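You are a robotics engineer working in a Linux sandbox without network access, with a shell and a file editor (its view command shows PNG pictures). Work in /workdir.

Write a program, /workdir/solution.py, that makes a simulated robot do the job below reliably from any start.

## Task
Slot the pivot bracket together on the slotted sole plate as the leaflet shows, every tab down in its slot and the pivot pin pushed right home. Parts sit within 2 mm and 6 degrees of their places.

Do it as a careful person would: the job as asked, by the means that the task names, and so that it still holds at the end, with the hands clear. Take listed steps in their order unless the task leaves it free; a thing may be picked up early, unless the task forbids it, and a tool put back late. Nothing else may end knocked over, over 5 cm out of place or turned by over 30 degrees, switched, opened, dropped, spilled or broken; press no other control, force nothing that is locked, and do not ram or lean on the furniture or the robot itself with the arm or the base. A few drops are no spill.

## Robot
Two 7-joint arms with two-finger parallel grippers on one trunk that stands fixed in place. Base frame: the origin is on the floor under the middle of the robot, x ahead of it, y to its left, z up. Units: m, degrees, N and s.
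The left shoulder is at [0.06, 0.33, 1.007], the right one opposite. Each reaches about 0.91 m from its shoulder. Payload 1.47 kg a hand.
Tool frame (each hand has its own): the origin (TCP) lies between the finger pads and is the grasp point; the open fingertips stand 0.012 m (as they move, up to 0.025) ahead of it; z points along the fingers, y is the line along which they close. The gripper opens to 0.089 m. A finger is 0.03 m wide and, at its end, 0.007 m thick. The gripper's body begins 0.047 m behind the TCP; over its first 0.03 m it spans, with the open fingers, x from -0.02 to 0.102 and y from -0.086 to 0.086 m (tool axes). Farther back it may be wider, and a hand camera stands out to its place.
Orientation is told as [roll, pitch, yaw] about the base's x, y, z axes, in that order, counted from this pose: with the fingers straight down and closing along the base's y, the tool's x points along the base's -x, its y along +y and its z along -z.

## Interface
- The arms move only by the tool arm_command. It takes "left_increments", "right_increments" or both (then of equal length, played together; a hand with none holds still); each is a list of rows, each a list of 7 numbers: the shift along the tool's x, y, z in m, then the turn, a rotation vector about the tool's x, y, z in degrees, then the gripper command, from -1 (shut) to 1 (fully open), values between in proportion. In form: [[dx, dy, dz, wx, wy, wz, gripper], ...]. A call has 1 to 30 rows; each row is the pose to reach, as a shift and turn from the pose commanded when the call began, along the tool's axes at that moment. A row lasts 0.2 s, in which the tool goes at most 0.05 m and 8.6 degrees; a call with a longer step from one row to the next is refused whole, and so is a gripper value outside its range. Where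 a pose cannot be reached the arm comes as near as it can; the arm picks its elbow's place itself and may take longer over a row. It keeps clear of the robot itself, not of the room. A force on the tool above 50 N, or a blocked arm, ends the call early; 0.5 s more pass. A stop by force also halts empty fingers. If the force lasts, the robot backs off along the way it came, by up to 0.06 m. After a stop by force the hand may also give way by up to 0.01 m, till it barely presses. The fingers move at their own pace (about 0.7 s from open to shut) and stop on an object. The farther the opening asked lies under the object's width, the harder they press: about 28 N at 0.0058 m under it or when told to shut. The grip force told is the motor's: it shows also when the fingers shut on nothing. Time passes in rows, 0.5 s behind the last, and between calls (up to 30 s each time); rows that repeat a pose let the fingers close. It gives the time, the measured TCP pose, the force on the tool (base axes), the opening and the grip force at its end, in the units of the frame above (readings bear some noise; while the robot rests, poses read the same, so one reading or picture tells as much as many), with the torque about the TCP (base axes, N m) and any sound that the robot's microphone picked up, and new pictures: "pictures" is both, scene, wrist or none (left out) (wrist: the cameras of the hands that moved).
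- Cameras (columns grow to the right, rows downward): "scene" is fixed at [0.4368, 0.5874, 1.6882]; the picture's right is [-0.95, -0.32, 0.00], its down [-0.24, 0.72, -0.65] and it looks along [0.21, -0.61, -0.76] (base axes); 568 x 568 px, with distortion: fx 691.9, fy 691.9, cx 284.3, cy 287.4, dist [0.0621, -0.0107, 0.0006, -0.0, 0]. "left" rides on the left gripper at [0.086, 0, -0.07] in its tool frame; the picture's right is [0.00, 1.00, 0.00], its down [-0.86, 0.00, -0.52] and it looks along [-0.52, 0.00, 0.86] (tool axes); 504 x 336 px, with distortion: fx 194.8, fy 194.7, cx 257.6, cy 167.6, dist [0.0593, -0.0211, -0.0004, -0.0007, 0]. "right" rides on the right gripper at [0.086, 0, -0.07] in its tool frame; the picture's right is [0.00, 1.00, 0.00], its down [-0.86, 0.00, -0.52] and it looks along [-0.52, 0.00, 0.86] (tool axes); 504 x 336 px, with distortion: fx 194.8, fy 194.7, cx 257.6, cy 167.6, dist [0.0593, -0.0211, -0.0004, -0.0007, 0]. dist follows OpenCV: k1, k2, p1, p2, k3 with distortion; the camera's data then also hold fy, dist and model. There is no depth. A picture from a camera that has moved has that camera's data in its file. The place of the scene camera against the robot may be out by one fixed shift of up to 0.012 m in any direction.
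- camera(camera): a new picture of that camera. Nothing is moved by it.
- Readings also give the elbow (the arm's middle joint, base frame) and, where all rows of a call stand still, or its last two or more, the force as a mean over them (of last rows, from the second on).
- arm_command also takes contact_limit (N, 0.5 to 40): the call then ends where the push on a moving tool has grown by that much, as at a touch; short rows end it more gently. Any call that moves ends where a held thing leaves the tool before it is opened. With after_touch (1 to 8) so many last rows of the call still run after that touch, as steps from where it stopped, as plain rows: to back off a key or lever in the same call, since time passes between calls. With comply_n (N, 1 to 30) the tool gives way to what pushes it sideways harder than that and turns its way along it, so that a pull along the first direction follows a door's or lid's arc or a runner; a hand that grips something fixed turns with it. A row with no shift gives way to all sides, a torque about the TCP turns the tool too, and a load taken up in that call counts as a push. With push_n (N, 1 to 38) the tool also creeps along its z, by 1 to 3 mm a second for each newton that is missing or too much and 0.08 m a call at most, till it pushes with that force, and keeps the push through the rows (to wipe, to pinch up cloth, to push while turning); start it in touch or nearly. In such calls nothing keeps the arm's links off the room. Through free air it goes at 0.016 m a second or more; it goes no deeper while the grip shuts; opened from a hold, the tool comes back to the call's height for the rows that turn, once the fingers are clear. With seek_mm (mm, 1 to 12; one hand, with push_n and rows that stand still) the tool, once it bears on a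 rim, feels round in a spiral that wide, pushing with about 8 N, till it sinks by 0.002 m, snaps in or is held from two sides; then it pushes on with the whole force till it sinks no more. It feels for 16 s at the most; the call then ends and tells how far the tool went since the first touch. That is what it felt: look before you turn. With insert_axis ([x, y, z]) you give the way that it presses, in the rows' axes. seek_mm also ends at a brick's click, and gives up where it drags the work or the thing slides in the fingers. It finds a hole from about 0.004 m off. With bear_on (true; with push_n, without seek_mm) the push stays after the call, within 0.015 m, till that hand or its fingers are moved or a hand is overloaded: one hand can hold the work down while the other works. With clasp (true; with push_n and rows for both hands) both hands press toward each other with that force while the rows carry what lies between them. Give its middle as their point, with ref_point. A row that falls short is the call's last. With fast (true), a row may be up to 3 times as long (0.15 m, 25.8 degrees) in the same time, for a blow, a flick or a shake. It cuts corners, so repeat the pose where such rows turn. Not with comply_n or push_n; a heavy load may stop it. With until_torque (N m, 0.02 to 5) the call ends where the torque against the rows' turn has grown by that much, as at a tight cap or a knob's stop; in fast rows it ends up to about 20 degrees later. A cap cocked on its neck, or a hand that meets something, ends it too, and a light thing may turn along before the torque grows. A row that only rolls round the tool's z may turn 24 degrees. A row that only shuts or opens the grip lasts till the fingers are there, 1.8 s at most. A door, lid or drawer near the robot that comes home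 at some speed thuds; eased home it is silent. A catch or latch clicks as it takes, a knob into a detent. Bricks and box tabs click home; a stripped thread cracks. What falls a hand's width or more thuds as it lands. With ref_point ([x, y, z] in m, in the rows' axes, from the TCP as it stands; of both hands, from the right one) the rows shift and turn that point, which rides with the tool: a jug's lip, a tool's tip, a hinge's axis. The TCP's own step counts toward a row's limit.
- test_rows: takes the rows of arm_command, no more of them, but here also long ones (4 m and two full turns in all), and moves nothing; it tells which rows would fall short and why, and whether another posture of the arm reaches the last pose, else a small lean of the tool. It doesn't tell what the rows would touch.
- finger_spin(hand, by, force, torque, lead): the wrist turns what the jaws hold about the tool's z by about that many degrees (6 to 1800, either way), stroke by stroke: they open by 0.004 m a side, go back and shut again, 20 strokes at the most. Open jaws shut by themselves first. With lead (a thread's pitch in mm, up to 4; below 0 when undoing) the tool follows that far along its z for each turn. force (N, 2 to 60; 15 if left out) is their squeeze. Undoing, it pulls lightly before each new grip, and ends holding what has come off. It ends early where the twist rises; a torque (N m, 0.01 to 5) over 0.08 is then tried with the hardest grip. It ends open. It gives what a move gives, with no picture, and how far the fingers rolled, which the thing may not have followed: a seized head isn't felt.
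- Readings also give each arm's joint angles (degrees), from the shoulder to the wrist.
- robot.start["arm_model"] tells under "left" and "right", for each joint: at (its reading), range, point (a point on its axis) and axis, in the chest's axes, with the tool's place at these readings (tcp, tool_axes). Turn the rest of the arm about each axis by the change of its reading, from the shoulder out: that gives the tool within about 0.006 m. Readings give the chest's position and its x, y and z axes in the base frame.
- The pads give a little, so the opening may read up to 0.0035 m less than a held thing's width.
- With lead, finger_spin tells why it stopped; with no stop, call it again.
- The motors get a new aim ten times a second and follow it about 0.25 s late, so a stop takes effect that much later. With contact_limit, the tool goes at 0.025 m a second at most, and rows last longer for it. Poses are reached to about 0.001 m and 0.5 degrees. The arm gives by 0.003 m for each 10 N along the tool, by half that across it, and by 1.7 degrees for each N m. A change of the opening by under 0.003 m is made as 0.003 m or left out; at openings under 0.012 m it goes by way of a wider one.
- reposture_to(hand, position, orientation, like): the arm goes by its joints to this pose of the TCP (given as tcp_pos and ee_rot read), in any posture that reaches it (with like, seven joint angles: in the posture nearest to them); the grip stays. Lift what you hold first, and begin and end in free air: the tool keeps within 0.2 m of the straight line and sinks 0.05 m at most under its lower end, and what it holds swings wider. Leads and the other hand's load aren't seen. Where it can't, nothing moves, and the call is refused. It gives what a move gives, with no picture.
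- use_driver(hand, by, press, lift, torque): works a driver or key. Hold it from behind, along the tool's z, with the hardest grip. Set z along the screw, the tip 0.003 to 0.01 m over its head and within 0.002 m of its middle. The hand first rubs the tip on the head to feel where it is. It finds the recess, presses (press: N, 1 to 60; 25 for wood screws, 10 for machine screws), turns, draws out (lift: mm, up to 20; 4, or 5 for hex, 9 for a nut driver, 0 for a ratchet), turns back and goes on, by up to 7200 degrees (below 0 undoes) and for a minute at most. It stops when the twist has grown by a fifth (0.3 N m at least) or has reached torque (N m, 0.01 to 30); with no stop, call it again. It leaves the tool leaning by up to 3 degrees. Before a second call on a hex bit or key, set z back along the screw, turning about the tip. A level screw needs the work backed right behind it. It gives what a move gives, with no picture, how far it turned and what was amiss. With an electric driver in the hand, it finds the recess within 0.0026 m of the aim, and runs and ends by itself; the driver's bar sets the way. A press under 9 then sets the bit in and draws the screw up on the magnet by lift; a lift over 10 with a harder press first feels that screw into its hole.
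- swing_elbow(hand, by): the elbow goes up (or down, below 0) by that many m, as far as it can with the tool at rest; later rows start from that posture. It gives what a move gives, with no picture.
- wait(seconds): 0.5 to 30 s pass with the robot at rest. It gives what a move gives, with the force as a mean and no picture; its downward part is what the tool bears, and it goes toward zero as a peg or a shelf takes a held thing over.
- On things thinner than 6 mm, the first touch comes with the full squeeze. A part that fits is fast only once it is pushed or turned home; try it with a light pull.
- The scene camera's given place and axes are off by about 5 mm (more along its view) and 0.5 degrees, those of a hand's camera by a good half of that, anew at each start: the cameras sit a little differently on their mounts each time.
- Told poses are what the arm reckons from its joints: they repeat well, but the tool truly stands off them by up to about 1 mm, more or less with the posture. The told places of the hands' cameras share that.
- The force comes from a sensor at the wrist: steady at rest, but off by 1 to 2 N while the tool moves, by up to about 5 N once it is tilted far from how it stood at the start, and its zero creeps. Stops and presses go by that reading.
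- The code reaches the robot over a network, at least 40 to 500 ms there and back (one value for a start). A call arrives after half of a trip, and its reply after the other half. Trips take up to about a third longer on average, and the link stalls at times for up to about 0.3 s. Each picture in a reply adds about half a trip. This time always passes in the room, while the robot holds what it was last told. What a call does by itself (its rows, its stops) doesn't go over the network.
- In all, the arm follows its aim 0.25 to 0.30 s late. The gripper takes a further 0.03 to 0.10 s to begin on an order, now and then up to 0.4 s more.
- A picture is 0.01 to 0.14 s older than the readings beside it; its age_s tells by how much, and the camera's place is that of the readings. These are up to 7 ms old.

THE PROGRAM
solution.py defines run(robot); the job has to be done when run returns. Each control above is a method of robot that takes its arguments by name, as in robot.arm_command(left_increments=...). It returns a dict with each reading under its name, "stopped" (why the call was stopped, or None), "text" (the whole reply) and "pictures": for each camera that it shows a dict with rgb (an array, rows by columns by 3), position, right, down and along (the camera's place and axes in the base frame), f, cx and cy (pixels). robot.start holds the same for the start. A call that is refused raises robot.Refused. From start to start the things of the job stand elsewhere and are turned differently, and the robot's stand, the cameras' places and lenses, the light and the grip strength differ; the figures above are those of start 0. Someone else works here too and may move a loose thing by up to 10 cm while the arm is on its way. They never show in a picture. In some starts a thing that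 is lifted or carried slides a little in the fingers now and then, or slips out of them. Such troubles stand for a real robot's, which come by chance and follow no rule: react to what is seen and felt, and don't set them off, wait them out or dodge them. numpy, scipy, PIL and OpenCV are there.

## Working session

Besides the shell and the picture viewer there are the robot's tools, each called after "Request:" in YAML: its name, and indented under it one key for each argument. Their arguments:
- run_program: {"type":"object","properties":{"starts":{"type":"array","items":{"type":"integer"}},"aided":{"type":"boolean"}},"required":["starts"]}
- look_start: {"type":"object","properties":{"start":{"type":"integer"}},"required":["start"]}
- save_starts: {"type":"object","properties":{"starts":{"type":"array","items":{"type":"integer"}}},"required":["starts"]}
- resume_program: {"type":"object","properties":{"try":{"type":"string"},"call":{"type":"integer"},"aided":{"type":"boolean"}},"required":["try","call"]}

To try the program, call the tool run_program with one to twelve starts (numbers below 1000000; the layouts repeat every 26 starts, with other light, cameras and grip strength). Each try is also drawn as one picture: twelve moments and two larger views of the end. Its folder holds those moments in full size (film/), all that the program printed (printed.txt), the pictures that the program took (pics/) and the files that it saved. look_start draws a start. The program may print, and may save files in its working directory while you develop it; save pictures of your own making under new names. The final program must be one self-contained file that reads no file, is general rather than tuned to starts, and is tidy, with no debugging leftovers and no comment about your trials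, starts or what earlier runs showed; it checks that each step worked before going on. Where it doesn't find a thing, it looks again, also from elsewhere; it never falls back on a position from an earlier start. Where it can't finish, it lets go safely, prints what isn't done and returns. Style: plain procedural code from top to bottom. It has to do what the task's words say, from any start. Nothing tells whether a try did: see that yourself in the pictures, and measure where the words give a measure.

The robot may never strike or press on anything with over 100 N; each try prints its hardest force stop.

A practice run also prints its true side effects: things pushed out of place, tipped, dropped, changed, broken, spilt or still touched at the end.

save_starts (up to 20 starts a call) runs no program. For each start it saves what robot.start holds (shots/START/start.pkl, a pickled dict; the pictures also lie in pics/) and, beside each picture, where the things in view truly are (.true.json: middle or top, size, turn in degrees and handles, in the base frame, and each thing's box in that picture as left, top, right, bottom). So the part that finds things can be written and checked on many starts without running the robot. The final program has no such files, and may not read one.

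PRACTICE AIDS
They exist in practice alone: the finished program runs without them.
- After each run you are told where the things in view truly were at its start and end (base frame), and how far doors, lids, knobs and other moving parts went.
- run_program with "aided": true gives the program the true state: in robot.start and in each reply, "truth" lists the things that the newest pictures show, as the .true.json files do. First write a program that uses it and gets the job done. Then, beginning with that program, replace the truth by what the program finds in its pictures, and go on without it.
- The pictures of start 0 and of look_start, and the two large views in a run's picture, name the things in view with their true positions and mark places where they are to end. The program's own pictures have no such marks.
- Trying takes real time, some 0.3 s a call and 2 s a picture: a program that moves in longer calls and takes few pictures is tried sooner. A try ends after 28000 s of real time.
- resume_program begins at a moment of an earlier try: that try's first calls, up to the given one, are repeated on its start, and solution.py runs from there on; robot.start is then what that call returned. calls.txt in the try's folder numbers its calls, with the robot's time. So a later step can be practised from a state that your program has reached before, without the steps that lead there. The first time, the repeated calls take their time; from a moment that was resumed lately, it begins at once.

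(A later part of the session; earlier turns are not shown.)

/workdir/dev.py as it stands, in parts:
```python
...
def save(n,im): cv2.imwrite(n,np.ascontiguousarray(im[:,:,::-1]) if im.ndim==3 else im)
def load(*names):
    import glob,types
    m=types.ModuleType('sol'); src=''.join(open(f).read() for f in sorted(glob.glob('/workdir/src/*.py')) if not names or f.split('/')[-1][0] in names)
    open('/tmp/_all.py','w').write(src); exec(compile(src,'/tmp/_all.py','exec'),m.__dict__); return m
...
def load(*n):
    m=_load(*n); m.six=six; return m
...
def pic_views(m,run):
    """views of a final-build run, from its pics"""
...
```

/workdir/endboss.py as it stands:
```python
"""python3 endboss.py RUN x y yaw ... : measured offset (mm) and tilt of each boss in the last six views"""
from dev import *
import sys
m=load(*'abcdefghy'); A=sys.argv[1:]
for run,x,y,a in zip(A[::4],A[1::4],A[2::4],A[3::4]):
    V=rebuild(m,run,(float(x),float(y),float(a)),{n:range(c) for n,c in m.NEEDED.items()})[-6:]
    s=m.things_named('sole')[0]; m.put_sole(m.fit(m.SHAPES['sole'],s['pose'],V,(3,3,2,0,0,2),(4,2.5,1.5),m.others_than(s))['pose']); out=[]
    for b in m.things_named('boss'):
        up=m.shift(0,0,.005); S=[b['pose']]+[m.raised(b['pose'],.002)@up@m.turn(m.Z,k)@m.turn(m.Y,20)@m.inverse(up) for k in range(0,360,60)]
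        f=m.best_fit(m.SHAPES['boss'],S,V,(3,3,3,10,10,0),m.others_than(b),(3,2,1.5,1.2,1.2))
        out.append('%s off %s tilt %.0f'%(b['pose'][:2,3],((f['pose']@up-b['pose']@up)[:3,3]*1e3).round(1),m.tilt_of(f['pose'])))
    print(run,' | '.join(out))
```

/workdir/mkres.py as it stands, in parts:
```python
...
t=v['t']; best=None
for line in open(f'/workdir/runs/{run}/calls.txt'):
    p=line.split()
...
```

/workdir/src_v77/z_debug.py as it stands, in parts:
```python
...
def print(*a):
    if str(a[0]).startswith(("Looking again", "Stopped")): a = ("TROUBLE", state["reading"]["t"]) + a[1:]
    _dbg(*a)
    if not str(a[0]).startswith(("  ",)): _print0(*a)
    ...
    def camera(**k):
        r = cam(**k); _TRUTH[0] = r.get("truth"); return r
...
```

Request:
run_program:
  starts: [386,387,388,389,390,391,392,393,394,395,396,397]

```text
start 386: the program ran to its end; ended at 1099 s after 625 calls; force stops 0; side effects: none; picture: runs/078_start386/film.png
truly, at the start (base frame, m): slotted sole plate middle [0.738, -0.084, 0.743], turned -81.0 degrees; long rib middle [0.71, 0.195, 0.771], turned -90.0 degrees; sloped cross rib middle [0.61, 0.195, 0.769], turned -90.0 degrees; round-topped cheek plate middle [0.765, -0.247, 0.799], turned -90.0 degrees; long rib middle [0.76, 0.195, 0.771], turned -90.0 degrees; sloped cross rib middle [0.66, 0.195, 0.769], turned -90.0 degrees; round-topped cheek plate middle [0.765, -0.333, 0.799], turned -90.0 degrees; narrow deck plate middle [0.67, -0.29, 0.765], turned -90.0 degrees; threaded weld boss middle [0.579, -0.042, 0.75], turned -128.0 degrees; threaded weld boss middle [0.56, 0.006, 0.75], turned -3.0 degrees; threaded weld boss middle [0.866, -0.152, 0.75], turned 0.0 degrees; threaded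 weld boss middle [0.728, 0.076, 0.75], turned -176.0 degrees; pivot pin middle [0.584, -0.29, 0.764], turned 0.0 degrees; blue stop pin middle [0.587, 0.404, 0.768], turned -90.0 degrees; blue stop pin middle [0.643, 0.404, 0.768], turned -90.0 degrees; blue stop pin middle [0.587, 0.46, 0.768], turned -90.0 degrees
truly, at the end (base frame, m): slotted sole plate middle [0.641, -0.057, 0.743], turned -101.0 degrees; long rib middle [0.619, -0.053, 0.766], turned -101.0 degrees; sloped cross rib middle [0.63, -0.116, 0.764], turned -11.0 degrees; round-topped cheek plate middle [0.646, -0.037, 0.795], turned 169.0 degrees; long rib middle [0.664, -0.061, 0.766], turned -101.0 degrees; sloped cross rib middle [0.653, 0.002, 0.763], turned -11.0 degrees; round-topped cheek plate middle [0.638, -0.076, 0.795], turned -11.0 degrees; narrow deck plate middle [0.642, -0.057, 0.789], turned -101.0 degrees; threaded weld boss middle [0.607, 0.043, 0.751], turned -136.0 degrees; threaded weld boss middle [0.573, -0.138, 0.751], turned 0.0 degrees; threaded weld boss middle [0.675, -0.158, 0.751], turned 49.0 degrees; threaded weld boss middle [0.71, 0.023, 0.751], turned -170.0 degrees; pivot pin middle [0.642, -0.057, 0.821], turned -11.0 degrees; blue stop pin middle [0.587, 0.404, 0.768], turned -90.0 degrees; blue stop pin middle [0.643, 0.404, 0.768], turned -90.0 degrees; short frame tube middle [0.76, 0.401, 0.752], turned 0.0 degrees
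The bracket is together.

start 387: the program ran to its end; ended at 1974 s after 968 calls; force stops 1, the hardest at 62 N; side effects: ram pin on the floor; picture: runs/078_start387/film.png
truly, at the start (base frame, m): slotted sole plate middle [0.715, -0.064, 0.743], turned 151.0 degrees; long rib middle [0.71, 0.195, 0.771], turned -90.0 degrees; sloped cross rib middle [0.61, 0.195, 0.769], turned -90.0 degrees; round-topped cheek plate middle [0.765, -0.247, 0.799], turned -90.0 degrees; long rib middle [0.76, 0.195, 0.771], turned -90.0 degrees; sloped cross rib middle [0.66, 0.195, 0.769], turned -90.0 degrees; round-topped cheek plate middle [0.765, -0.333, 0.799], turned -90.0 degrees; narrow deck plate middle [0.67, -0.29, 0.765], turned -90.0 degrees; threaded weld boss middle [0.878, 0.268, 0.75], turned 165.0 degrees; threaded weld boss middle [0.55, -0.201, 0.75], turned -120.0 degrees; threaded weld boss middle [0.611, 0.082, 0.75], turned 17.0 degrees; threaded weld boss middle [0.55, 0.081, 0.75], turned 59.0 degrees; pivot pin middle [0.584, -0.29, 0.764], turned 0.0 degrees
truly, at the end (base frame, m): slotted sole plate middle [0.643, 0.005, 0.743], turned -173.0 degrees; long rib middle [0.645, -0.017, 0.766], turned 7.0 degrees; sloped cross rib middle [0.583, -0.002, 0.763], turned -83.0 degrees; round-topped cheek plate middle [0.623, 0.003, 0.795], turned -83.0 degrees; long rib middle [0.64, 0.027, 0.766], turned 7.0 degrees; sloped cross rib middle [0.702, 0.012, 0.763], turned -83.0 degrees; round-topped cheek plate middle [0.663, 0.007, 0.795], turned 97.0 degrees; narrow deck plate middle [0.643, 0.005, 0.789], turned -173.0 degrees; threaded weld boss middle [0.728, 0.068, 0.751], turned -173.0 degrees; threaded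 weld boss middle [0.558, -0.058, 0.751], turned -109.0 degrees; threaded weld boss middle [0.74, -0.036, 0.751], turned -39.0 degrees; threaded weld boss middle [0.545, 0.046, 0.751], turned 50.0 degrees; blue stop pin middle [0.587, 0.404, 0.768], turned -90.0 degrees; blue stop pin middle [0.587, 0.46, 0.768], turned -90.0 degrees; blue stop pin middle [0.643, 0.404, 0.768], turned -90.0 degrees; blue stop pin middle [0.643, 0.46, 0.768], turned -90.0 degrees
Looking again: a part slipped out of the fingers
Looking again: a part slipped out of the fingers
Looking again: a part slipped out of the fingers
Looking again: a move was cut short (stopped in row 6 (right hand): the force on the tool passed its limit at 62 N (the readings are from after the stop))
Looking again: a part slipped out of the fingers
Not seated: pin

start 388: the program ran to its end; ended at 1007 s after 664 calls; force stops 0; side effects: none; picture: runs/078_start388/film.png
truly, at the start (base frame, m): slotted sole plate middle [0.708, -0.039, 0.743], turned 3.0 degrees; long rib middle [0.71, 0.195, 0.771], turned -90.0 degrees; sloped cross rib middle [0.61, 0.195, 0.769], turned -90.0 degrees; round-topped cheek plate middle [0.765, -0.247, 0.799], turned -90.0 degrees; long rib middle [0.76, 0.195, 0.771], turned -90.0 degrees; sloped cross rib middle [0.66, 0.195, 0.769], turned -90.0 degrees; round-topped cheek plate middle [0.765, -0.333, 0.799], turned -90.0 degrees; narrow deck plate middle [0.67, -0.29, 0.765], turned -90.0 degrees; threaded weld boss middle [0.646, 0.305, 0.75], turned 75.0 degrees; threaded weld boss middle [0.61, -0.164, 0.75], turned 118.0 degrees; threaded weld boss middle [0.552, -0.011, 0.75], turned -127.0 degrees; threaded weld boss middle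 [0.561, 0.079, 0.75], turned 128.0 degrees; pivot pin middle [0.584, -0.29, 0.764], turned 0.0 degrees; blue stop pin middle [0.587, 0.516, 0.768], turned -90.0 degrees; blue stop pin middle [0.587, 0.46, 0.768], turned -90.0 degrees; orange star knob middle [0.57, 0.585, 0.754], turned 0.0 degrees
truly, at the end (base frame, m): slotted sole plate middle [0.632, -0.011, 0.743], turned 4.0 degrees; long rib middle [0.634, -0.033, 0.766], turned 4.0 degrees; sloped cross rib middle [0.573, -0.015, 0.763], turned -86.0 degrees; round-topped cheek plate middle [0.653, -0.01, 0.795], turned -86.0 degrees; long rib middle [0.631, 0.012, 0.766], turned 4.0 degrees; sloped cross rib middle [0.692, -0.007, 0.764], turned -86.0 degrees; round-topped cheek plate middle [0.614, -0.012, 0.795], turned 94.0 degrees; narrow deck plate middle [0.633, -0.011, 0.789], turned -176.0 degrees; threaded weld boss middle [0.721, 0.047, 0.751], turned 25.0 degrees; threaded weld boss middle [0.727, -0.057, 0.751], turned 93.0 degrees; threaded weld boss middle [0.544, -0.069, 0.751], turned -110.0 degrees; threaded weld boss middle [0.538, 0.036, 0.751], turned 159.0 degrees; pivot pin middle [0.633, -0.011, 0.821], turned -86.0 degrees; blue stop pin middle [0.587, 0.404, 0.768], turned -90.0 degrees; blue stop pin middle [0.587, 0.46, 0.768], turned -90.0 degrees; blue stop pin middle [0.643, 0.404, 0.768], turned -90.0 degrees
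Looking again: a part slipped out of the fingers
The bracket is together.

start 389: the program ran to its end; ended at 1139 s after 724 calls; force stops 0; side effects: none; picture: runs/078_start389/film.png
truly, at the start (base frame, m): slotted sole plate middle [0.73, -0.071, 0.743], turned -102.0 degrees; long rib middle [0.71, 0.195, 0.771], turned -90.0 degrees; sloped cross rib middle [0.61, 0.195, 0.769], turned -90.0 degrees; round-topped cheek plate middle [0.765, -0.247, 0.799], turned -90.0 degrees; long rib middle [0.76, 0.195, 0.771], turned -90.0 degrees; sloped cross rib middle [0.66, 0.195, 0.769], turned -90.0 degrees; round-topped cheek plate middle [0.765, -0.333, 0.799], turned -90.0 degrees; narrow deck plate middle [0.67, -0.29, 0.765], turned -90.0 degrees; threaded weld boss middle [0.567, 0.008, 0.75], turned 166.0 degrees; threaded weld boss middle [0.599, -0.049, 0.75], turned 89.0 degrees; threaded weld boss middle [0.538, 0.194, 0.75], turned -111.0 degrees; threaded weld boss middle [0.859, 0.018, 0.75], turned 121.0 degrees; pivot pin middle [0.584, -0.29, 0.764], turned 0.0 degrees; blue stop pin middle [0.587, 0.404, 0.768], turned -90.0 degrees
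truly, at the end (base frame, m): slotted sole plate middle [0.654, -0.042, 0.743], turned -102.0 degrees; long rib middle [0.632, -0.038, 0.766], turned -102.0 degrees; sloped cross rib middle [0.642, -0.101, 0.763], turned -12.0 degrees; round-topped cheek plate middle [0.659, -0.022, 0.795], turned 168.0 degrees; long rib middle [0.676, -0.047, 0.766], turned -102.0 degrees; sloped cross rib middle [0.666, 0.016, 0.764], turned -12.0 degrees; round-topped cheek plate middle [0.651, -0.061, 0.795], turned -12.0 degrees; narrow deck plate middle [0.654, -0.042, 0.789], turned -102.0 degrees; threaded weld boss middle [0.686, -0.143, 0.751], turned 47.0 degrees; threaded weld boss middle [0.622, 0.058, 0.751], turned -165.0 degrees; threaded weld boss middle [0.723, 0.037, 0.751], turned 80.0 degrees; pivot pin middle [0.655, -0.042, 0.821], turned -12.0 degrees; blue stop pin middle [0.587, 0.404, 0.768], turned -90.0 degrees; blue stop pin middle [0.587, 0.46, 0.768], turned -90.0 degrees; blue stop pin middle [0.643, 0.404, 0.768], turned -90.0 degrees; blue stop pin middle [0.587, 0.516, 0.768], turned -90.0 degrees
Looking again: a part slipped out of the fingers
Looking again: a part slipped out of the fingers
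The bracket is together.

start 390: the program ran to its end; ended at 535 s after 245 calls; force stops 0; side effects: ram boss on the floor; picture: runs/078_start390/film.png
truly, at the start (base frame, m): slotted sole plate middle [0.733, -0.075, 0.743], turned -100.0 degrees; long rib middle [0.71, 0.195, 0.771], turned -90.0 degrees; sloped cross rib middle [0.61, 0.195, 0.769], turned -90.0 degrees; round-topped cheek plate middle [0.765, -0.247, 0.799], turned -90.0 degrees; long rib middle [0.76, 0.195, 0.771], turned -90.0 degrees; sloped cross rib middle [0.66, 0.195, 0.769], turned -90.0 degrees; round-topped cheek plate middle [0.765, -0.333, 0.799], turned -90.0 degrees; narrow deck plate middle [0.67, -0.29, 0.765], turned -90.0 degrees; threaded weld boss middle [0.586, 0.064, 0.75], turned 154.0 degrees; threaded weld boss middle [0.612, -0.049, 0.75], turned 84.0 degrees; threaded weld boss middle [0.555, -0.119, 0.75], turned -117.0 degrees; threaded weld boss middle [0.557, -0.165, 0.75], turned 4.0 degrees; pivot pin middle [0.584, -0.29, 0.764], turned 0.0 degrees; blue stop pin middle [0.587, 0.404, 0.768], turned -90.0 degrees
truly, at the end (base frame, m): slotted sole plate middle [0.676, -0.018, 0.743], turned -100.0 degrees; long rib middle [0.71, 0.195, 0.771], turned -90.0 degrees; sloped cross rib middle [0.61, 0.195, 0.769], turned -90.0 degrees; round-topped cheek plate middle [0.765, -0.247, 0.799], turned -90.0 degrees; long rib middle [0.76, 0.195, 0.771], turned -90.0 degrees; sloped cross rib middle [0.66, 0.195, 0.769], turned -90.0 degrees; round-topped cheek plate middle [0.765, -0.333, 0.799], turned -90.0 degrees; narrow deck plate middle [0.67, -0.29, 0.765], turned -90.0 degrees; threaded weld boss middle [0.586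, 0.064, 0.75], turned 154.0 degrees; threaded weld boss middle [0.657, 0.092, 0.756], turned -2.0 degrees; threaded weld boss middle [0.34, -0.369, 0.01], turned 49.0 degrees; threaded weld boss middle [0.557, -0.165, 0.75], turned 4.0 degrees; pivot pin middle [0.584, -0.29, 0.764], turned 0.0 degrees; blue stop pin middle [0.587, 0.404, 0.768], turned -90.0 degrees; blue stop pin middle [0.643, 0.404, 0.768], turned -90.0 degrees; blue stop pin middle [0.643, 0.46, 0.768], turned -90.0 degrees
Looking again: a part slipped out of the fingers
Not seated: boss, boss, boss, boss, long rib, long rib, cross rib, cross rib, deck, cheek, cheek, pin

start 391: the program ran to its end; ended at 945 s after 668 calls; force stops 0; side effects: none; picture: runs/078_start391/film.png
truly, at the start (base frame, m): slotted sole plate middle [0.687, -0.093, 0.743], turned 93.0 degrees; long rib middle [0.71, 0.145, 0.771], turned -90.0 degrees; sloped cross rib middle [0.61, 0.145, 0.769], turned -90.0 degrees; round-topped cheek plate middle [0.765, -0.297, 0.799], turned -90.0 degrees; long rib middle [0.76, 0.145, 0.771], turned -90.0 degrees; sloped cross rib middle [0.66, 0.145, 0.769], turned -90.0 degrees; round-topped cheek plate middle [0.765, -0.383, 0.799], turned -90.0 degrees; narrow deck plate middle [0.67, -0.34, 0.765], turned -90.0 degrees; threaded weld boss middle [0.797, 0.06, 0.75], turned 103.0 degrees; threaded weld boss middle [0.58, -0.076, 0.75], turned 3.0 degrees; threaded weld boss middle [0.544, 0.038, 0.75], turned 19.0 degrees; threaded weld boss middle [0.832, -0.441, 0.75], turned 148.0 degrees; pivot pin middle [0.584, -0.34, 0.764], turned 0.0 degrees
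truly, at the end (base frame, m): slotted sole plate middle [0.63, -0.094, 0.743], turned 94.0 degrees; long rib middle [0.608, -0.095, 0.766], turned -86.0 degrees; sloped cross rib middle [0.634, -0.153, 0.763], turned -176.0 degrees; round-topped cheek plate middle [0.629, -0.073, 0.795], turned -176.0 degrees; long rib middle [0.653, -0.092, 0.766], turned -86.0 degrees; sloped cross rib middle [0.626, -0.034, 0.763], turned 4.0 degrees; round-topped cheek plate middle [0.631, -0.113, 0.795], turned 4.0 degrees; narrow deck plate middle [0.63, -0.093, 0.789], turned 94.0 degrees; threaded weld boss middle [0.677, 0.002, 0.751], turned 122.0 degrees; threaded weld boss middle [0.584, -0.189, 0.751], turned 5.0 degrees; threaded weld boss middle [0.573, -0.005, 0.751], turned 5.0 degrees; threaded weld boss middle [0.687, -0.182, 0.751], turned -164.0 degrees; pivot pin middle [0.63, -0.093, 0.821], turned 3.0 degrees; blue stop pin middle [0.587, 0.354, 0.768], turned -90.0 degrees; blue stop pin middle [0.643, 0.354, 0.768], turned -90.0 degrees; blue stop pin middle [0.643, 0.41, 0.768], turned -90.0 degrees
The bracket is together.

start 392: the program ran to its end; ended at 966 s after 636 calls; force stops 0; side effects: none; picture: runs/078_start392/film.png
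truly, at the start (base frame, m): slotted sole plate middle [0.702, 0.016, 0.743], turned -173.0 degrees; long rib middle [0.71, 0.245, 0.771], turned -90.0 degrees; sloped cross rib middle [0.61, 0.245, 0.769], turned -90.0 degrees; round-topped cheek plate middle [0.765, -0.197, 0.799], turned -90.0 degrees; long rib middle [0.76, 0.245, 0.771], turned -90.0 degrees; sloped cross rib middle [0.66, 0.245, 0.769], turned -90.0 degrees; round-topped cheek plate middle [0.765, -0.283, 0.799], turned -90.0 degrees; narrow deck plate middle [0.67, -0.24, 0.765], turned -90.0 degrees; threaded weld boss middle [0.6, -0.157, 0.75], turned -133.0 degrees; threaded weld boss middle [0.546, 0.335, 0.75], turned 154.0 degrees; threaded weld boss middle [0.803, -0.2, 0.75], turned 176.0 degrees; threaded weld boss middle [0.679, -0.108, 0.75], turned -91.0 degrees; pivot pin middle [0.584, -0.24, 0.764], turned 0.0 degrees; blue stop pin middle [0.587, 0.454, 0.768], turned -90.0 degrees
truly, at the end (base frame, m): slotted sole plate middle [0.645, 0.044, 0.743], turned -174.0 degrees; long rib middle [0.648, 0.022, 0.766], turned 6.0 degrees; sloped cross rib middle [0.585, 0.038, 0.763], turned -83.0 degrees; round-topped cheek plate middle [0.666, 0.047, 0.795], turned -83.0 degrees; long rib middle [0.642, 0.067, 0.766], turned 7.0 degrees; sloped cross rib middle [0.705, 0.051, 0.763], turned -83.0 degrees; round-topped cheek plate middle [0.626, 0.043, 0.795], turned -83.0 degrees; narrow deck plate middle [0.645, 0.045, 0.789], turned -173.0 degrees; threaded weld boss middle [0.559, -0.018, 0.751], turned -96.0 degrees; threaded weld boss middle [0.73, 0.106, 0.751], turned 101.0 degrees; threaded weld boss middle [0.742, 0.003, 0.751], turned -146.0 degrees; threaded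 weld boss middle [0.548, 0.085, 0.751], turned -69.0 degrees; pivot pin middle [0.645, 0.045, 0.821], turned -84.0 degrees; blue stop pin middle [0.587, 0.454, 0.768], turned -90.0 degrees; blue stop pin middle [0.643, 0.454, 0.768], turned -90.0 degrees; blue stop pin middle [0.643, 0.51, 0.768], turned -90.0 degrees
The bracket is together.

start 393: the program ran to its end; ended at 1520 s after 963 calls; force stops 0; side effects: none; picture: runs/078_start393/film.png
truly, at the start (base frame, m): slotted sole plate middle [0.717, -0.051, 0.743], turned -91.0 degrees; long rib middle [0.71, 0.195, 0.771], turned -90.0 degrees; sloped cross rib middle [0.61, 0.195, 0.769], turned -90.0 degrees; round-topped cheek plate middle [0.765, -0.247, 0.799], turned -90.0 degrees; long rib middle [0.76, 0.195, 0.771], turned -90.0 degrees; sloped cross rib middle [0.66, 0.195, 0.769], turned -90.0 degrees; round-topped cheek plate middle [0.765, -0.333, 0.799], turned -90.0 degrees; narrow deck plate middle [0.67, -0.29, 0.765], turned -90.0 degrees; threaded weld boss middle [0.571, -0.2, 0.75], turned 84.0 degrees; threaded weld boss middle [0.821, 0.052, 0.75], turned -135.0 degrees; threaded weld boss middle [0.569, 0.056, 0.75], turned 58.0 degrees; threaded weld boss middle [0.576, -0.032, 0.75], turned 118.0 degrees; pivot pin middle [0.584, -0.29, 0.764], turned 0.0 degrees; orange star knob middle [0.57, 0.585, 0.754], turned 0.0 degrees; blue stop pin middle [0.587, 0.516, 0.768], turned -90.0 degrees; red spacer block middle [0.575, 0.684, 0.75], turned -90.0 degrees
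truly, at the end (base frame, m): slotted sole plate middle [0.64, -0.022, 0.743], turned -90.0 degrees; long rib middle [0.618, -0.022, 0.766], turned -90.0 degrees; sloped cross rib middle [0.64, -0.082, 0.763], turned 0.0 degrees; round-topped cheek plate middle [0.64, -0.001, 0.795], turned 180.0 degrees; long rib middle [0.663, -0.022, 0.766], turned -90.0 degrees; sloped cross rib middle [0.641, 0.038, 0.763], turned 0.0 degrees; round-topped cheek plate middle [0.64, -0.041, 0.795], turned 0.0 degrees; narrow deck plate middle [0.64, -0.021, 0.789], turned -90.0 degrees; threaded weld boss middle [0.692, -0.115, 0.751], turned 87.0 degrees; threaded weld boss middle [0.693, 0.07, 0.751], turned -91.0 degrees; threaded weld boss middle [0.589, 0.071, 0.751], turned 13.0 degrees; threaded weld boss middle [0.587, -0.114, 0.751], turned 132.0 degrees; pivot pin middle [0.64, -0.022, 0.821], turned 0.0 degrees; blue stop pin middle [0.643, 0.404, 0.768], turned -90.0 degrees; short frame tube middle [0.76, 0.401, 0.752], turned 0.0 degrees
Looking again: the boss is not where it was
Looking again: a part slipped out of the fingers
Looking again: a part slipped out of the fingers
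Looking again: a move was cut short (out of reach)
Looking again: a part slipped out of the fingers
The bracket is together.

start 394: the program ran to its end; ended at 925 s after 646 calls; force stops 0; side effects: none; picture: runs/078_start394/film.png
truly, at the start (base frame, m): slotted sole plate middle [0.7, -0.12, 0.743], turned 68.0 degrees; long rib middle [0.71, 0.145, 0.771], turned -90.0 degrees; sloped cross rib middle [0.61, 0.145, 0.769], turned -90.0 degrees; round-topped cheek plate middle [0.765, -0.297, 0.799], turned -90.0 degrees; long rib middle [0.76, 0.145, 0.771], turned -90.0 degrees; sloped cross rib middle [0.66, 0.145, 0.769], turned -90.0 degrees; round-topped cheek plate middle [0.765, -0.383, 0.799], turned -90.0 degrees; narrow deck plate middle [0.67, -0.34, 0.765], turned -90.0 degrees; threaded weld boss middle [0.544, -0.235, 0.75], turned -105.0 degrees; threaded weld boss middle [0.55, 0.108, 0.75], turned -34.0 degrees; threaded weld boss middle [0.558, -0.013, 0.75], turned -173.0 degrees; threaded weld boss middle [0.632, 0.04, 0.75], turned -119.0 degrees; pivot pin middle [0.584, -0.34, 0.764], turned 0.0 degrees; orange star knob middle [0.57, 0.535, 0.754], turned 0.0 degrees; blue stop pin middle [0.587, 0.466, 0.768], turned -90.0 degrees; red spacer block middle [0.575, 0.634, 0.75], turned -90.0 degrees
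truly, at the end (base frame, m): slotted sole plate middle [0.624, -0.091, 0.743], turned 88.0 degrees; long rib middle [0.602, -0.09, 0.766], turned -92.0 degrees; sloped cross rib middle [0.623, -0.151, 0.763], turned 178.0 degrees; round-topped cheek plate middle [0.625, -0.07, 0.795], turned 178.0 degrees; long rib middle [0.647, -0.092, 0.766], turned -92.0 degrees; sloped cross rib middle [0.626, -0.031, 0.764], turned -2.0 degrees; round-topped cheek plate middle [0.624, -0.11, 0.795], turned -2.0 degrees; narrow deck plate middle [0.624, -0.091, 0.789], turned 88.0 degrees; threaded weld boss middle [0.673, -0.185, 0.751], turned -107.0 degrees; threaded weld boss middle [0.576, 0.002, 0.751], turned -33.0 degrees; threaded weld boss middle [0.569, -0.182, 0.751], turned -157.0 degrees; threaded weld boss middle [0.679, -0.002, 0.751], turned 179.0 degrees; pivot pin middle [0.625, -0.091, 0.821], turned -2.0 degrees; blue stop pin middle [0.643, 0.354, 0.768], turned -90.0 degrees; short frame tube middle [0.76, 0.351, 0.752], turned 0.0 degrees
The bracket is together.

start 395: the program ran to its end; ended at 946 s after 636 calls; force stops 0; side effects: none; picture: runs/078_start395/film.png
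truly, at the start (base frame, m): slotted sole plate middle [0.687, 0.018, 0.743], turned -97.0 degrees; long rib middle [0.71, 0.245, 0.771], turned -90.0 degrees; sloped cross rib middle [0.61, 0.245, 0.769], turned -90.0 degrees; round-topped cheek plate middle [0.765, -0.197, 0.799], turned -90.0 degrees; long rib middle [0.76, 0.245, 0.771], turned -90.0 degrees; sloped cross rib middle [0.66, 0.245, 0.769], turned -90.0 degrees; round-topped cheek plate middle [0.765, -0.283, 0.799], turned -90.0 degrees; narrow deck plate middle [0.67, -0.24, 0.765], turned -90.0 degrees; threaded weld boss middle [0.813, 0.133, 0.75], turned -102.0 degrees; threaded weld boss middle [0.562, -0.132, 0.75], turned -5.0 degrees; threaded weld boss middle [0.558, -0.083, 0.75], turned -180.0 degrees; threaded weld boss middle [0.823, -0.079, 0.75], turned -161.0 degrees; pivot pin middle [0.584, -0.24, 0.764], turned 0.0 degrees
truly, at the end (base frame, m): slotted sole plate middle [0.671, 0.018, 0.743], turned -97.0 degrees; long rib middle [0.649, 0.021, 0.766], turned -97.0 degrees; sloped cross rib middle [0.663, -0.042, 0.763], turned -7.0 degrees; round-topped cheek plate middle [0.674, 0.038, 0.795], turned 173.0 degrees; long rib middle [0.694, 0.015, 0.766], turned -97.0 degrees; sloped cross rib middle [0.678, 0.077, 0.763], turned -7.0 degrees; round-topped cheek plate middle [0.669, -0.001, 0.795], turned 173.0 degrees; narrow deck plate middle [0.671, 0.018, 0.789], turned -97.0 degrees; threaded weld boss middle [0.734, 0.102, 0.751], turned -123.0 degrees; threaded weld boss middle [0.608, -0.068, 0.751], turned -10.0 degrees; threaded weld boss middle [0.631, 0.115, 0.751], turned 136.0 degrees; threaded weld boss middle [0.711, -0.081, 0.751], turned 144.0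 degrees; pivot pin middle [0.671, 0.018, 0.821], turned -7.0 degrees; short frame tube middle [0.76, 0.451, 0.752], turned 0.0 degrees
Looking again: a part slipped out of the fingers
The bracket is together.

start 396: the program ran to its end; ended at 996 s after 624 calls; force stops 0; side effects: none; picture: runs/078_start396/film.png
truly, at the start (base frame, m): slotted sole plate middle [0.676, -0.064, 0.743], turned -92.0 degrees; long rib middle [0.71, 0.195, 0.771], turned -90.0 degrees; sloped cross rib middle [0.61, 0.195, 0.769], turned -90.0 degrees; round-topped cheek plate middle [0.765, -0.247, 0.799], turned -90.0 degrees; long rib middle [0.76, 0.195, 0.771], turned -90.0 degrees; sloped cross rib middle [0.66, 0.195, 0.769], turned -90.0 degrees; round-topped cheek plate middle [0.765, -0.333, 0.799], turned -90.0 degrees; narrow deck plate middle [0.67, -0.29, 0.765], turned -90.0 degrees; threaded weld boss middle [0.543, 0.166, 0.75], turned -3.0 degrees; threaded weld boss middle [0.566, -0.144, 0.75], turned -179.0 degrees; threaded weld boss middle [0.545, -0.038, 0.75], turned 2.0 degrees; threaded weld boss middle [0.563, 0.036, 0.75], turned 74.0 degrees; pivot pin middle [0.584, -0.29, 0.764], turned 0.0 degrees
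truly, at the end (base frame, m): slotted sole plate middle [0.64, -0.038, 0.743], turned -92.0 degrees; long rib middle [0.618, -0.036, 0.766], turned -92.0 degrees; sloped cross rib middle [0.638, -0.097, 0.763], turned -2.0 degrees; round-topped cheek plate middle [0.641, -0.017, 0.795], turned 178.0 degrees; long rib middle [0.663, -0.038, 0.766], turned -92.0 degrees; sloped cross rib middle [0.643, 0.022, 0.764], turned -2.0 degrees; round-topped cheek plate middle [0.64, -0.057, 0.795], turned -2.0 degrees; narrow deck plate middle [0.64, -0.037, 0.789], turned -92.0 degrees; threaded weld boss middle [0.591, 0.057, 0.751], turned -20.0 degrees; threaded weld boss middle [0.688, -0.132, 0.751], turned 178.0 degrees; threaded weld boss middle [0.584, -0.128, 0.751], turned 46.0 degrees; pivot pin middle [0.64, -0.037, 0.821], turned -2.0 degrees; blue stop pin middle [0.587, 0.404, 0.768], turned -90.0 degrees; blue stop pin middle [0.587, 0.46, 0.768], turned -90.0 degrees; blue stop pin middle [0.643, 0.404, 0.768], turned -90.0 degrees; blue stop pin middle [0.587, 0.516, 0.768], turned -90.0 degrees
The bracket is together.

start 397: the program ran to its end; ended at 1144 s after 734 calls; force stops 0; side effects: none; picture: runs/078_start397/film.png
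truly, at the start (base frame, m): slotted sole plate middle [0.692, 0.03, 0.743], turned -91.0 degrees; long rib middle [0.71, 0.245, 0.771], turned -90.0 degrees; sloped cross rib middle [0.61, 0.245, 0.769], turned -90.0 degrees; round-topped cheek plate middle [0.765, -0.197, 0.799], turned -90.0 degrees; long rib middle [0.76, 0.245, 0.771], turned -90.0 degrees; sloped cross rib middle [0.66, 0.245, 0.769], turned -90.0 degrees; round-topped cheek plate middle [0.765, -0.283, 0.799], turned -90.0 degrees; narrow deck plate middle [0.67, -0.24, 0.765], turned -90.0 degrees; threaded weld boss middle [0.545, -0.092, 0.75], turned -90.0 degrees; threaded weld boss middle [0.549, 0.087, 0.75], turned -31.0 degrees; threaded weld boss middle [0.816, -0.068, 0.75], turned 63.0 degrees; threaded weld boss middle [0.56, -0.148, 0.75], turned 148.0 degrees; pivot pin middle [0.584, -0.24, 0.764], turned 0.0 degrees; blue stop pin middle [0.587, 0.566, 0.768], turned -90.0 degrees; blue stop pin middle [0.587, 0.51, 0.768], turned -90.0 degrees; orange star knob middle [0.57, 0.635, 0.754], turned 0.0 degrees
truly, at the end (base frame, m): slotted sole plate middle [0.656, 0.031, 0.743], turned -90.0 degrees; long rib middle [0.633, 0.031, 0.766], turned -90.0 degrees; sloped cross rib middle [0.656, -0.03, 0.764], turned 0.0 degrees; round-topped cheek plate middle [0.656, 0.011, 0.795], turned 180.0 degrees; long rib middle [0.678, 0.031, 0.766], turned -90.0 degrees; sloped cross rib middle [0.656, 0.091, 0.763], turned 0.0 degrees; round-topped cheek plate middle [0.656, 0.051, 0.795], turned 0.0 degrees; narrow deck plate middle [0.656, 0.031, 0.789], turned -90.0 degrees; threaded weld boss middle [0.604, 0.122, 0.751], turned -74.0 degrees; threaded weld boss middle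 [0.708, 0.122, 0.751], turned -16.0 degrees; threaded weld boss middle [0.708, -0.062, 0.751], turned 106.0 degrees; threaded weld boss middle [0.604, -0.062, 0.751], turned 179.0 degrees; pivot pin middle [0.656, 0.031, 0.821], turned -1.0 degrees; short frame tube middle [0.76, 0.451, 0.752], turned 0.0 degrees
Looking again: a part slipped out of the fingers
The bracket is together.
```

```bash
cd /workdir && export OMP_NUM_THREADS=1; python3 endboss.py 078_start389 .654 -.042 -102 078_start396 .64 -.038 -92; cat > q.py <<'E'
from dev import *
m=load(*'abcdefghy')
for run,a,b in (('078_start390',16,36),('078_start387',0,0)):
    V=pic_views(m,run); T=dict((int(l.split()[0]),l.split()[1]) for l in open(f'runs/{run}/calls.txt') if l[0].isdigit())
    print(run,len(V))
    for k,v in enumerate(V):
        if k>=16 and (v['tool'][2,3]<.845 or k+1<len(V) and V[k+1]['call']-v['call']>5): print(f"{k}:c{v['call']}@{T[v['call']]}{v['hand'][0]}{(v['tool'][:3,3]*1e3).round().astype(int).tolist()}".replace(' ',''),end=' ')
    print()
E
python3 q.py
```

```text
078_start389 [ 0.69 -0.14] off [-0.8  0.1  0.1] tilt 2 | [0.72 0.04] off [-0.7  0.6 -0.5] tilt 2 | [0.62 0.06] off [0.7 0.  0.1] tilt 1 | [ 0.58 -0.12] off [0.1 0.4 0.1] tilt 6
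078_start396 [ 0.69 -0.13] off [-0.9 -0.3 -0.7] tilt 3 | [0.7  0.05] off [-0.7 -0.3 -0.9] tilt 3 | [0.59 0.06] off [-0.3  0.7 -1.3] tilt 1 | [ 0.59 -0.13] off [ 0.   0.2 -0.9] tilt 4
078_start390 70
16:c57@131.8r[612,-48,825] 17:c89@206.6l[692,26,792] 24:c120@260.2r[553,-121,824] 25:c131@287.2r[607,-100,794] 26:c146@322.9r[608,-100,822] 27:c151@333.3l[568,-14,825] 39:c198@451.1r[657,14,885] 
078_start387 200
16:c54@123.1l[550,81,821] 17:c86@184.8r[611,83,824] 30:c140@297.1r[609,85,824] 31:c170@361.0l[658,28,790] 46:c222@471.6l[579,75,790] 53:c250@513.2l[549,156,825] 54:c260@536.0l[545,45,794] 55:c274@569.6l[545,45,823] 56:c278@585.6r[551,-200,824] 68:c322@669.7r[513,-9,886] 69:c328@675.8r[569,-63,829] 70:c338@690.3r[557,-58,792] 71:c352@716.2r[557,-58,821] 72:c356@720.5r[568,-106,825] 73:c366@733.6r[739,-36,794] 74:c380@761.2r[738,-36,823] 75:c385@766.5l[871,267,827] 76:c396@778.3l[723,65,796] 77:c409@810.8l[721,65,824] 78:c413@817.6l[710,194,841] 79:c424@858.7l[646,-18,806] 80:c442@903.7l[645,-19,830] 81:c446@909.6l[760,195,842] 94:c492@987.2l[760,197,842] 95:c504@1000.0r[642,-109,843] 96:c506@1002.1l[639,26,807] 97:c507@1003.2l[639,26,807] 98:c524@1022.4l[639,27,832] 99:c528@1031.8l[609,196,844] 100:c539@1051.1l[584,-4,846] 101:c574@1094.9l[583,-3,835] 102:c578@1102.3l[660,195,847] 103:c589@1122.9l[701,13,847] 104:c622@1189.1l[702,14,835] 105:c627@1202.7r[670,-289,820] 106:c637@1229.9r[643,6,813] 107:c653@1266.8r[643,6,839] 108:c657@1277.6r[766,-248,887] 121:c706@1338.4r[766,-242,886] 124:c724@1372.7r[624,2,898] 126:c764@1424.2r[766,-330,886] 127:c775@1445.3r[663,7,896] 129:c818@1560.6r[664,9,837] 131:c830@1581.8r[584,-331,826] 173:c950@1910.7l[823,-46,855] Traceback (most recent call last):
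  File "/workdir/q.py", line 7, in <module>
    if k>=16 and (v['tool'][2,3]<.845 or k+1<len(V) and V[k+1]['call']-v['call']>5): print(f"{k}:c{v['call']}@{T[v['call']]}{v['hand'][0]}{(v['tool'][:3,3]*1e3).round().astype(int).tolist()}".replace(' ',''),end=' ')
                                                                                                               ~^^^^^^^^^^^
KeyError: 988
```

View /workdir/runs/078_start390/film.png

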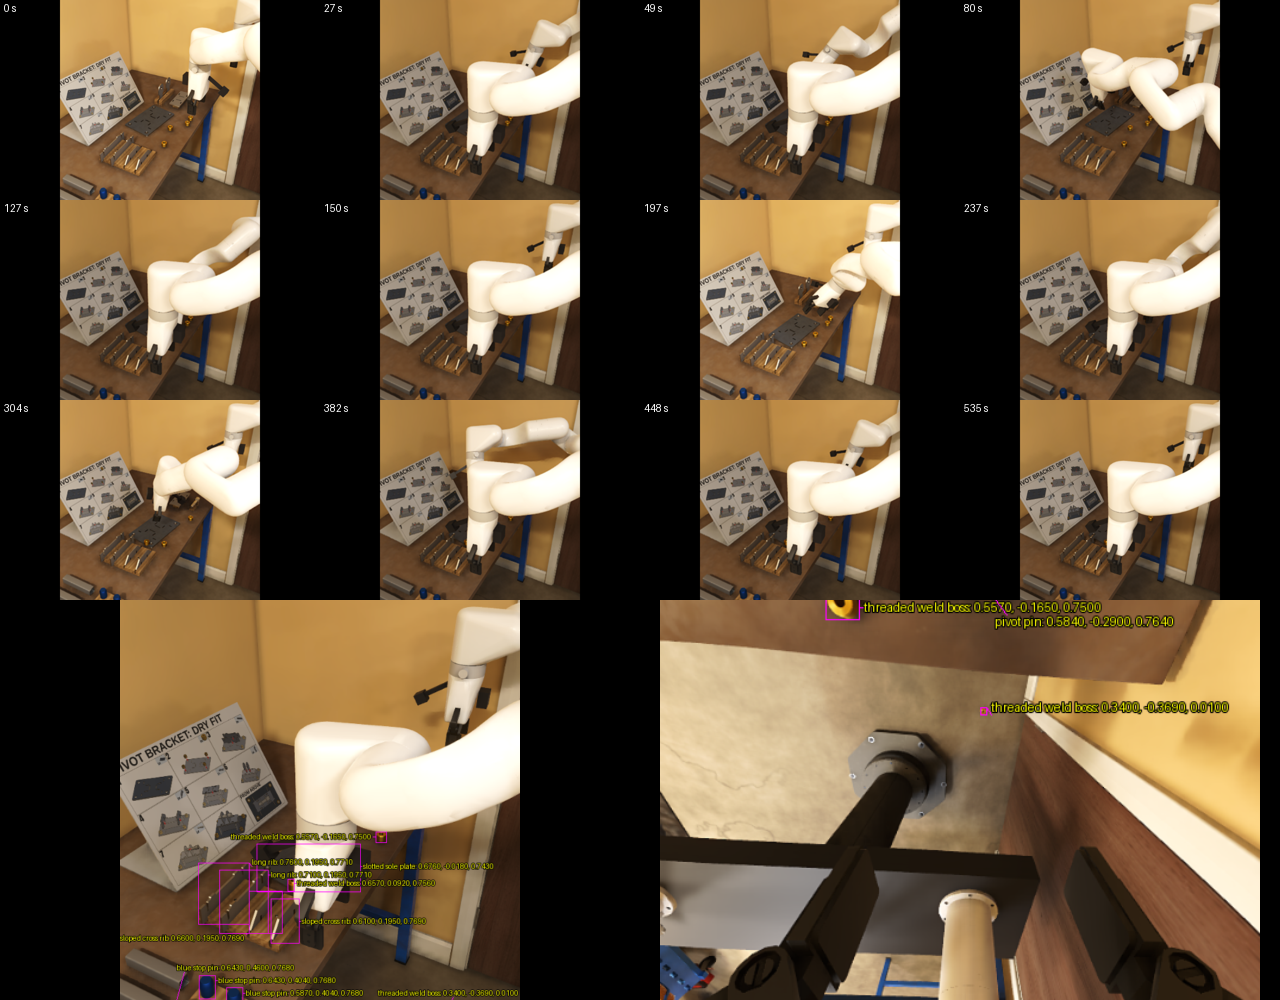

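```bash
cd /workdir && export OMP_NUM_THREADS=1; cat > q.py <<'E'
from dev import *
m=load(*'abcdefghy'); T=[]
for run,ks in (('078_start390',(26,27,28,30)),('078_start387',(130,131,132,133,134,136,138,140))):
    V=pic_views(m,run); C=[l.split() for l in open(f'runs/{run}/calls.txt') if 'camera' in l]
    for k in ks:
        im=cv2.resize(V[k]['rgb'].astype(np.uint8),(378,252)); cv2.putText(im,f"{run[-3:]} #{k} c{C[k][0]} {C[k][1]}s",(4,18),0,.55,(255,255,0),2); T.append(im)
        print(k,C[k][:2],V[k]['hand'],V[k]['tool'][:3,3].round(3).tolist())
save('v/a.png',np.vstack([np.hstack(T[k:k+4]) for k in range(0,12,4)]))
a,b=int(C[131][0]),int(C[133][0]); print(' '.join(l.strip().replace(' s arm_command','') + ';' for l in open(f'runs/{run}/calls.txt') if l[0].isdigit() and a<=int(l.split()[0])<=b))
E
python3 q.py
```

```text
26 ['120', '260.2'] right [0.608, -0.1, 0.822]
27 ['124', '273.3'] left [0.568, -0.014, 0.825]
28 ['138', '305.5'] left [0.651, 0.013, 0.881]
30 ['142', '314.6'] left [0.685, 0.051, 0.866]
130 ['768', '1428.8'] right [0.662, 0.008, 0.88]
131 ['772', '1439.9'] right [0.584, -0.331, 0.826]
132 ['783', '1463.9'] right [0.506, -0.148, 0.853]
133 ['785', '1466.5'] right [0.545, -0.134, 0.866]
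134 ['789', '1473.9'] right [0.578, -0.257, 0.866]
136 ['795', '1483.9'] right [0.565, -0.273, 0.854]
138 ['800', '1507.0'] right [0.562, -0.157, 0.878]
140 ['804', '1515.8'] right [0.604, -0.225, 0.866]
772 1439.9 s camera; 773 1441.9; 774 1443.1; 775 1445.3; 776 1446.8; 777 1451.9; 778 1454.1; 779 1455.8; 780 1457.2; 781 1459.2 s reposture_to; 782 1463.6; 783 1463.9 s camera; 784 1466.2; 785 1466.5 s camera;
```

View /workdir/v/a.png

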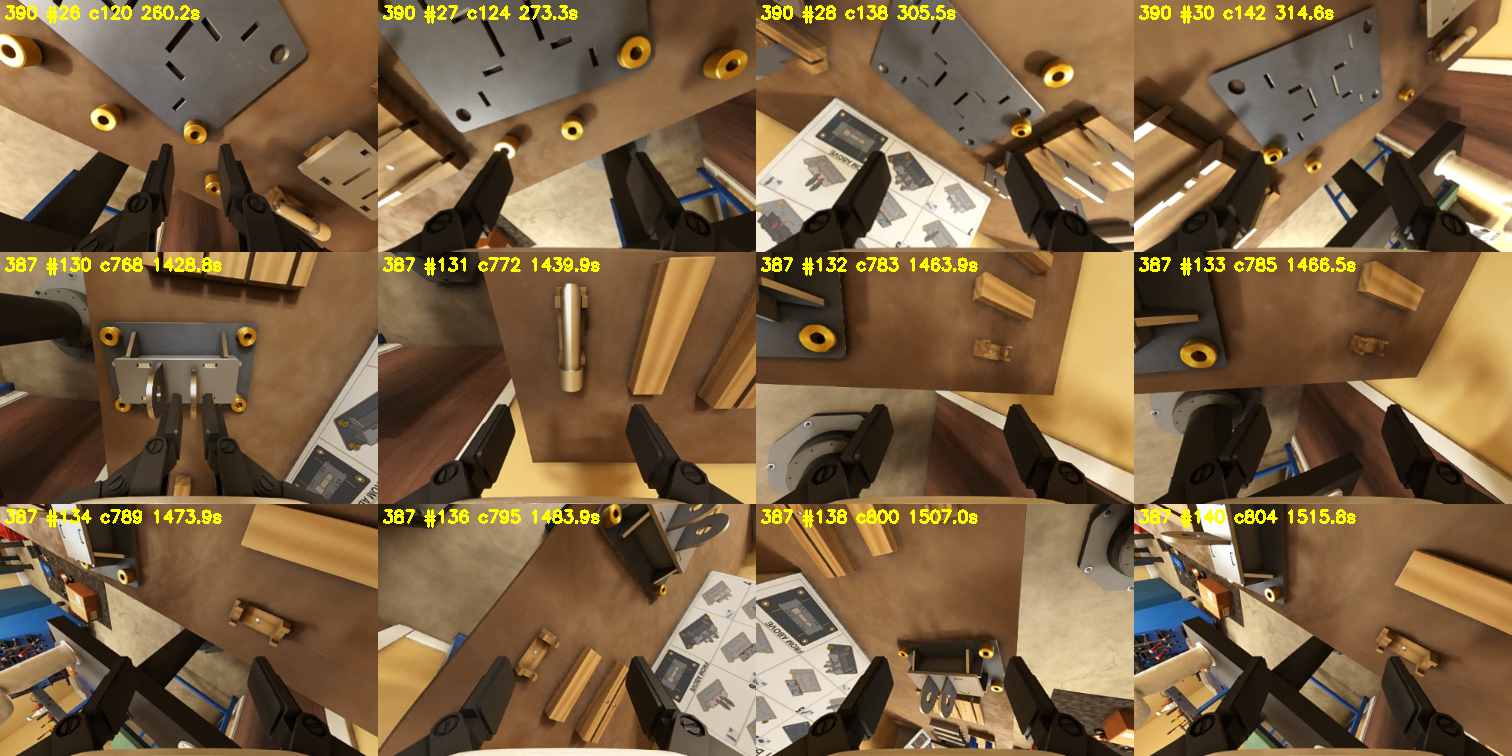

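```bash
cd /workdir && export OMP_NUM_THREADS=1; sed -n 124,138p runs/078_start390/calls.txt | tr '\n' ';'; cat > solution.py <<'E'
def run(robot):
    s = robot.start
    print({k: s[k] for k in s if k in ("t", "left_tcp_pos", "left_force", "left_gripper_width", "heard", "stopped")})
    r = robot.camera(camera="left")
    print([(t["name"][-5:], t["centre"], t["tilt"]) for t in r["truth"] if "boss" in t["name"] or "sole" in t["name"]])
E
```

```text
124 273.3 s camera;125 275.3 s arm_command;126 276.6 s arm_command;127 279.0 s arm_command;128 280.5 s arm_command;129 282.5 s arm_command;130 285.3 s arm_command;131 287.2 s arm_command;132 289.5 s arm_command;133 290.4 s arm_command;134 292.4 s arm_command;135 295.4 s reposture_to;136 303.9 s arm_command;137 305.1 s arm_command;138 305.5 s camera;
```

Request:
resume_program:
  try: "078_start390"
  call: 131
  aided: true

```text
start 390: the program ran to its end; ended at 288 s after 1 calls; force stops 0; side effects: ram boss is still touched; picture: runs/079_start390/film.png
truly, at the start (base frame, m): slotted sole plate middle [0.733, -0.075, 0.743], turned -100.0 degrees; long rib middle [0.71, 0.195, 0.771], turned -90.0 degrees; sloped cross rib middle [0.61, 0.195, 0.769], turned -90.0 degrees; round-topped cheek plate middle [0.765, -0.247, 0.799], turned -90.0 degrees; long rib middle [0.76, 0.195, 0.771], turned -90.0 degrees; sloped cross rib middle [0.66, 0.195, 0.769], turned -90.0 degrees; round-topped cheek plate middle [0.765, -0.333, 0.799], turned -90.0 degrees; narrow deck plate middle [0.67, -0.29, 0.765], turned -90.0 degrees; threaded weld boss middle [0.586, 0.064, 0.75], turned 154.0 degrees; threaded weld boss middle [0.612, -0.049, 0.75], turned 84.0 degrees; threaded weld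 boss middle [0.555, -0.119, 0.75], turned -117.0 degrees; threaded weld boss middle [0.557, -0.165, 0.75], turned 4.0 degrees; pivot pin middle [0.584, -0.29, 0.764], turned 0.0 degrees; blue stop pin middle [0.587, 0.404, 0.768], turned -90.0 degrees
truly, at the end (base frame, m): slotted sole plate middle [0.676, -0.017, 0.743], turned -100.0 degrees; long rib middle [0.71, 0.195, 0.771], turned -90.0 degrees; sloped cross rib middle [0.61, 0.195, 0.769], turned -90.0 degrees; long rib middle [0.76, 0.195, 0.771], turned -90.0 degrees; sloped cross rib middle [0.66, 0.195, 0.769], turned -90.0 degrees; narrow deck plate middle [0.67, -0.29, 0.765], turned -90.0 degrees; threaded weld boss middle [0.586, 0.064, 0.75], turned 154.0 degrees; threaded weld boss middle [0.633, 0.029, 0.771], turned 68.0 degrees; threaded weld boss middle [0.608, -0.099, 0.751], turned -129.0 degrees; threaded weld boss middle [0.557, -0.165, 0.75], turned 4.0 degrees; pivot pin middle [0.584, -0.29, 0.764], turned 0.0 degrees; bracket leaflet middle [0.956, 0.001, 0.873], turned -94.0 degrees; blue stop pin middle [0.643, 0.404, 0.768], turned -90.0 degrees; blue stop pin middle [0.587, 0.404, 0.768], turned -90.0 degrees; short frame tube middle [0.76, 0.401, 0.752], turned 0.0 degrees; blue stop pin middle [0.643, 0.46, 0.768], turned -90.0 degrees
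{'stopped': None, 't': 287.2, 'left_tcp_pos': [0.6327, 0.0294, 0.7952], 'left_force': [0.4, 0.1, -0.6], 'left_gripper_width': 0.0237}
[('plate', [0.676, -0.017, 0.743], 0), (' boss', [0.586, 0.064, 0.75], 0), (' boss', [0.633, 0.029, 0.771], 0), (' boss', [0.608, -0.099, 0.751], 0), (' boss', [0.557, -0.165, 0.75], 0)]
```

Request:
resume_program:
  try: "078_start390"
  call: 132
  aided: true

```text
start 390: the program ran to its end; ended at 290 s after 1 calls; force stops 0; side effects: ram boss is still touched; picture: runs/080_start390/film.png
truly, at the start (base frame, m): slotted sole plate middle [0.733, -0.075, 0.743], turned -100.0 degrees; long rib middle [0.71, 0.195, 0.771], turned -90.0 degrees; sloped cross rib middle [0.61, 0.195, 0.769], turned -90.0 degrees; round-topped cheek plate middle [0.765, -0.247, 0.799], turned -90.0 degrees; long rib middle [0.76, 0.195, 0.771], turned -90.0 degrees; sloped cross rib middle [0.66, 0.195, 0.769], turned -90.0 degrees; round-topped cheek plate middle [0.765, -0.333, 0.799], turned -90.0 degrees; narrow deck plate middle [0.67, -0.29, 0.765], turned -90.0 degrees; threaded weld boss middle [0.586, 0.064, 0.75], turned 154.0 degrees; threaded weld boss middle [0.612, -0.049, 0.75], turned 84.0 degrees; threaded weld boss middle [0.555, -0.119, 0.75], turned -117.0 degrees; threaded weld boss middle [0.557, -0.165, 0.75], turned 4.0 degrees; pivot pin middle [0.584, -0.29, 0.764], turned 0.0 degrees; blue stop pin middle [0.587, 0.404, 0.768], turned -90.0 degrees
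truly, at the end (base frame, m): slotted sole plate middle [0.676, -0.017, 0.743], turned -100.0 degrees; long rib middle [0.71, 0.195, 0.771], turned -90.0 degrees; sloped cross rib middle [0.61, 0.195, 0.769], turned -90.0 degrees; long rib middle [0.76, 0.195, 0.771], turned -90.0 degrees; sloped cross rib middle [0.66, 0.195, 0.769], turned -90.0 degrees; threaded weld boss middle [0.586, 0.064, 0.75], turned 154.0 degrees; threaded weld boss middle [0.64, 0.082, 0.771], turned 58.0 degrees; threaded weld boss middle [0.608, -0.099, 0.751], turned -129.0 degrees; threaded weld boss middle [0.557, -0.165, 0.75], turned 4.0 degrees; pivot pin middle [0.584, -0.29, 0.764], turned 0.0 degrees; bracket leaflet middle [0.956, 0.001, 0.873], turned -94.0 degrees; blue stop pin middle [0.643, 0.404, 0.768], turned -90.0 degrees; blue stop pin middle [0.587, 0.404, 0.768], turned -90.0 degrees; short frame tube middle [0.76, 0.401, 0.752], turned 0.0 degrees; blue stop pin middle [0.643, 0.46, 0.768], turned -90.0 degrees; short frame tube middle [0.76, 0.463, 0.752], turned 0.0 degrees
{'stopped': None, 't': 289.1, 'left_tcp_pos': [0.6388, 0.082, 0.7954], 'left_force': [0.1, 0.0, -0.9], 'left_gripper_width': 0.0237}
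[('plate', [0.676, -0.017, 0.743], 0), (' boss', [0.586, 0.064, 0.75], 0), (' boss', [0.64, 0.082, 0.771], 0), (' boss', [0.608, -0.099, 0.751], 0), (' boss', [0.557, -0.165, 0.75], 0)]
```

```bash
cd /workdir && cp solution.py peek.py && cp v/solution_077.py solution.py
```

```text
(no output)
```

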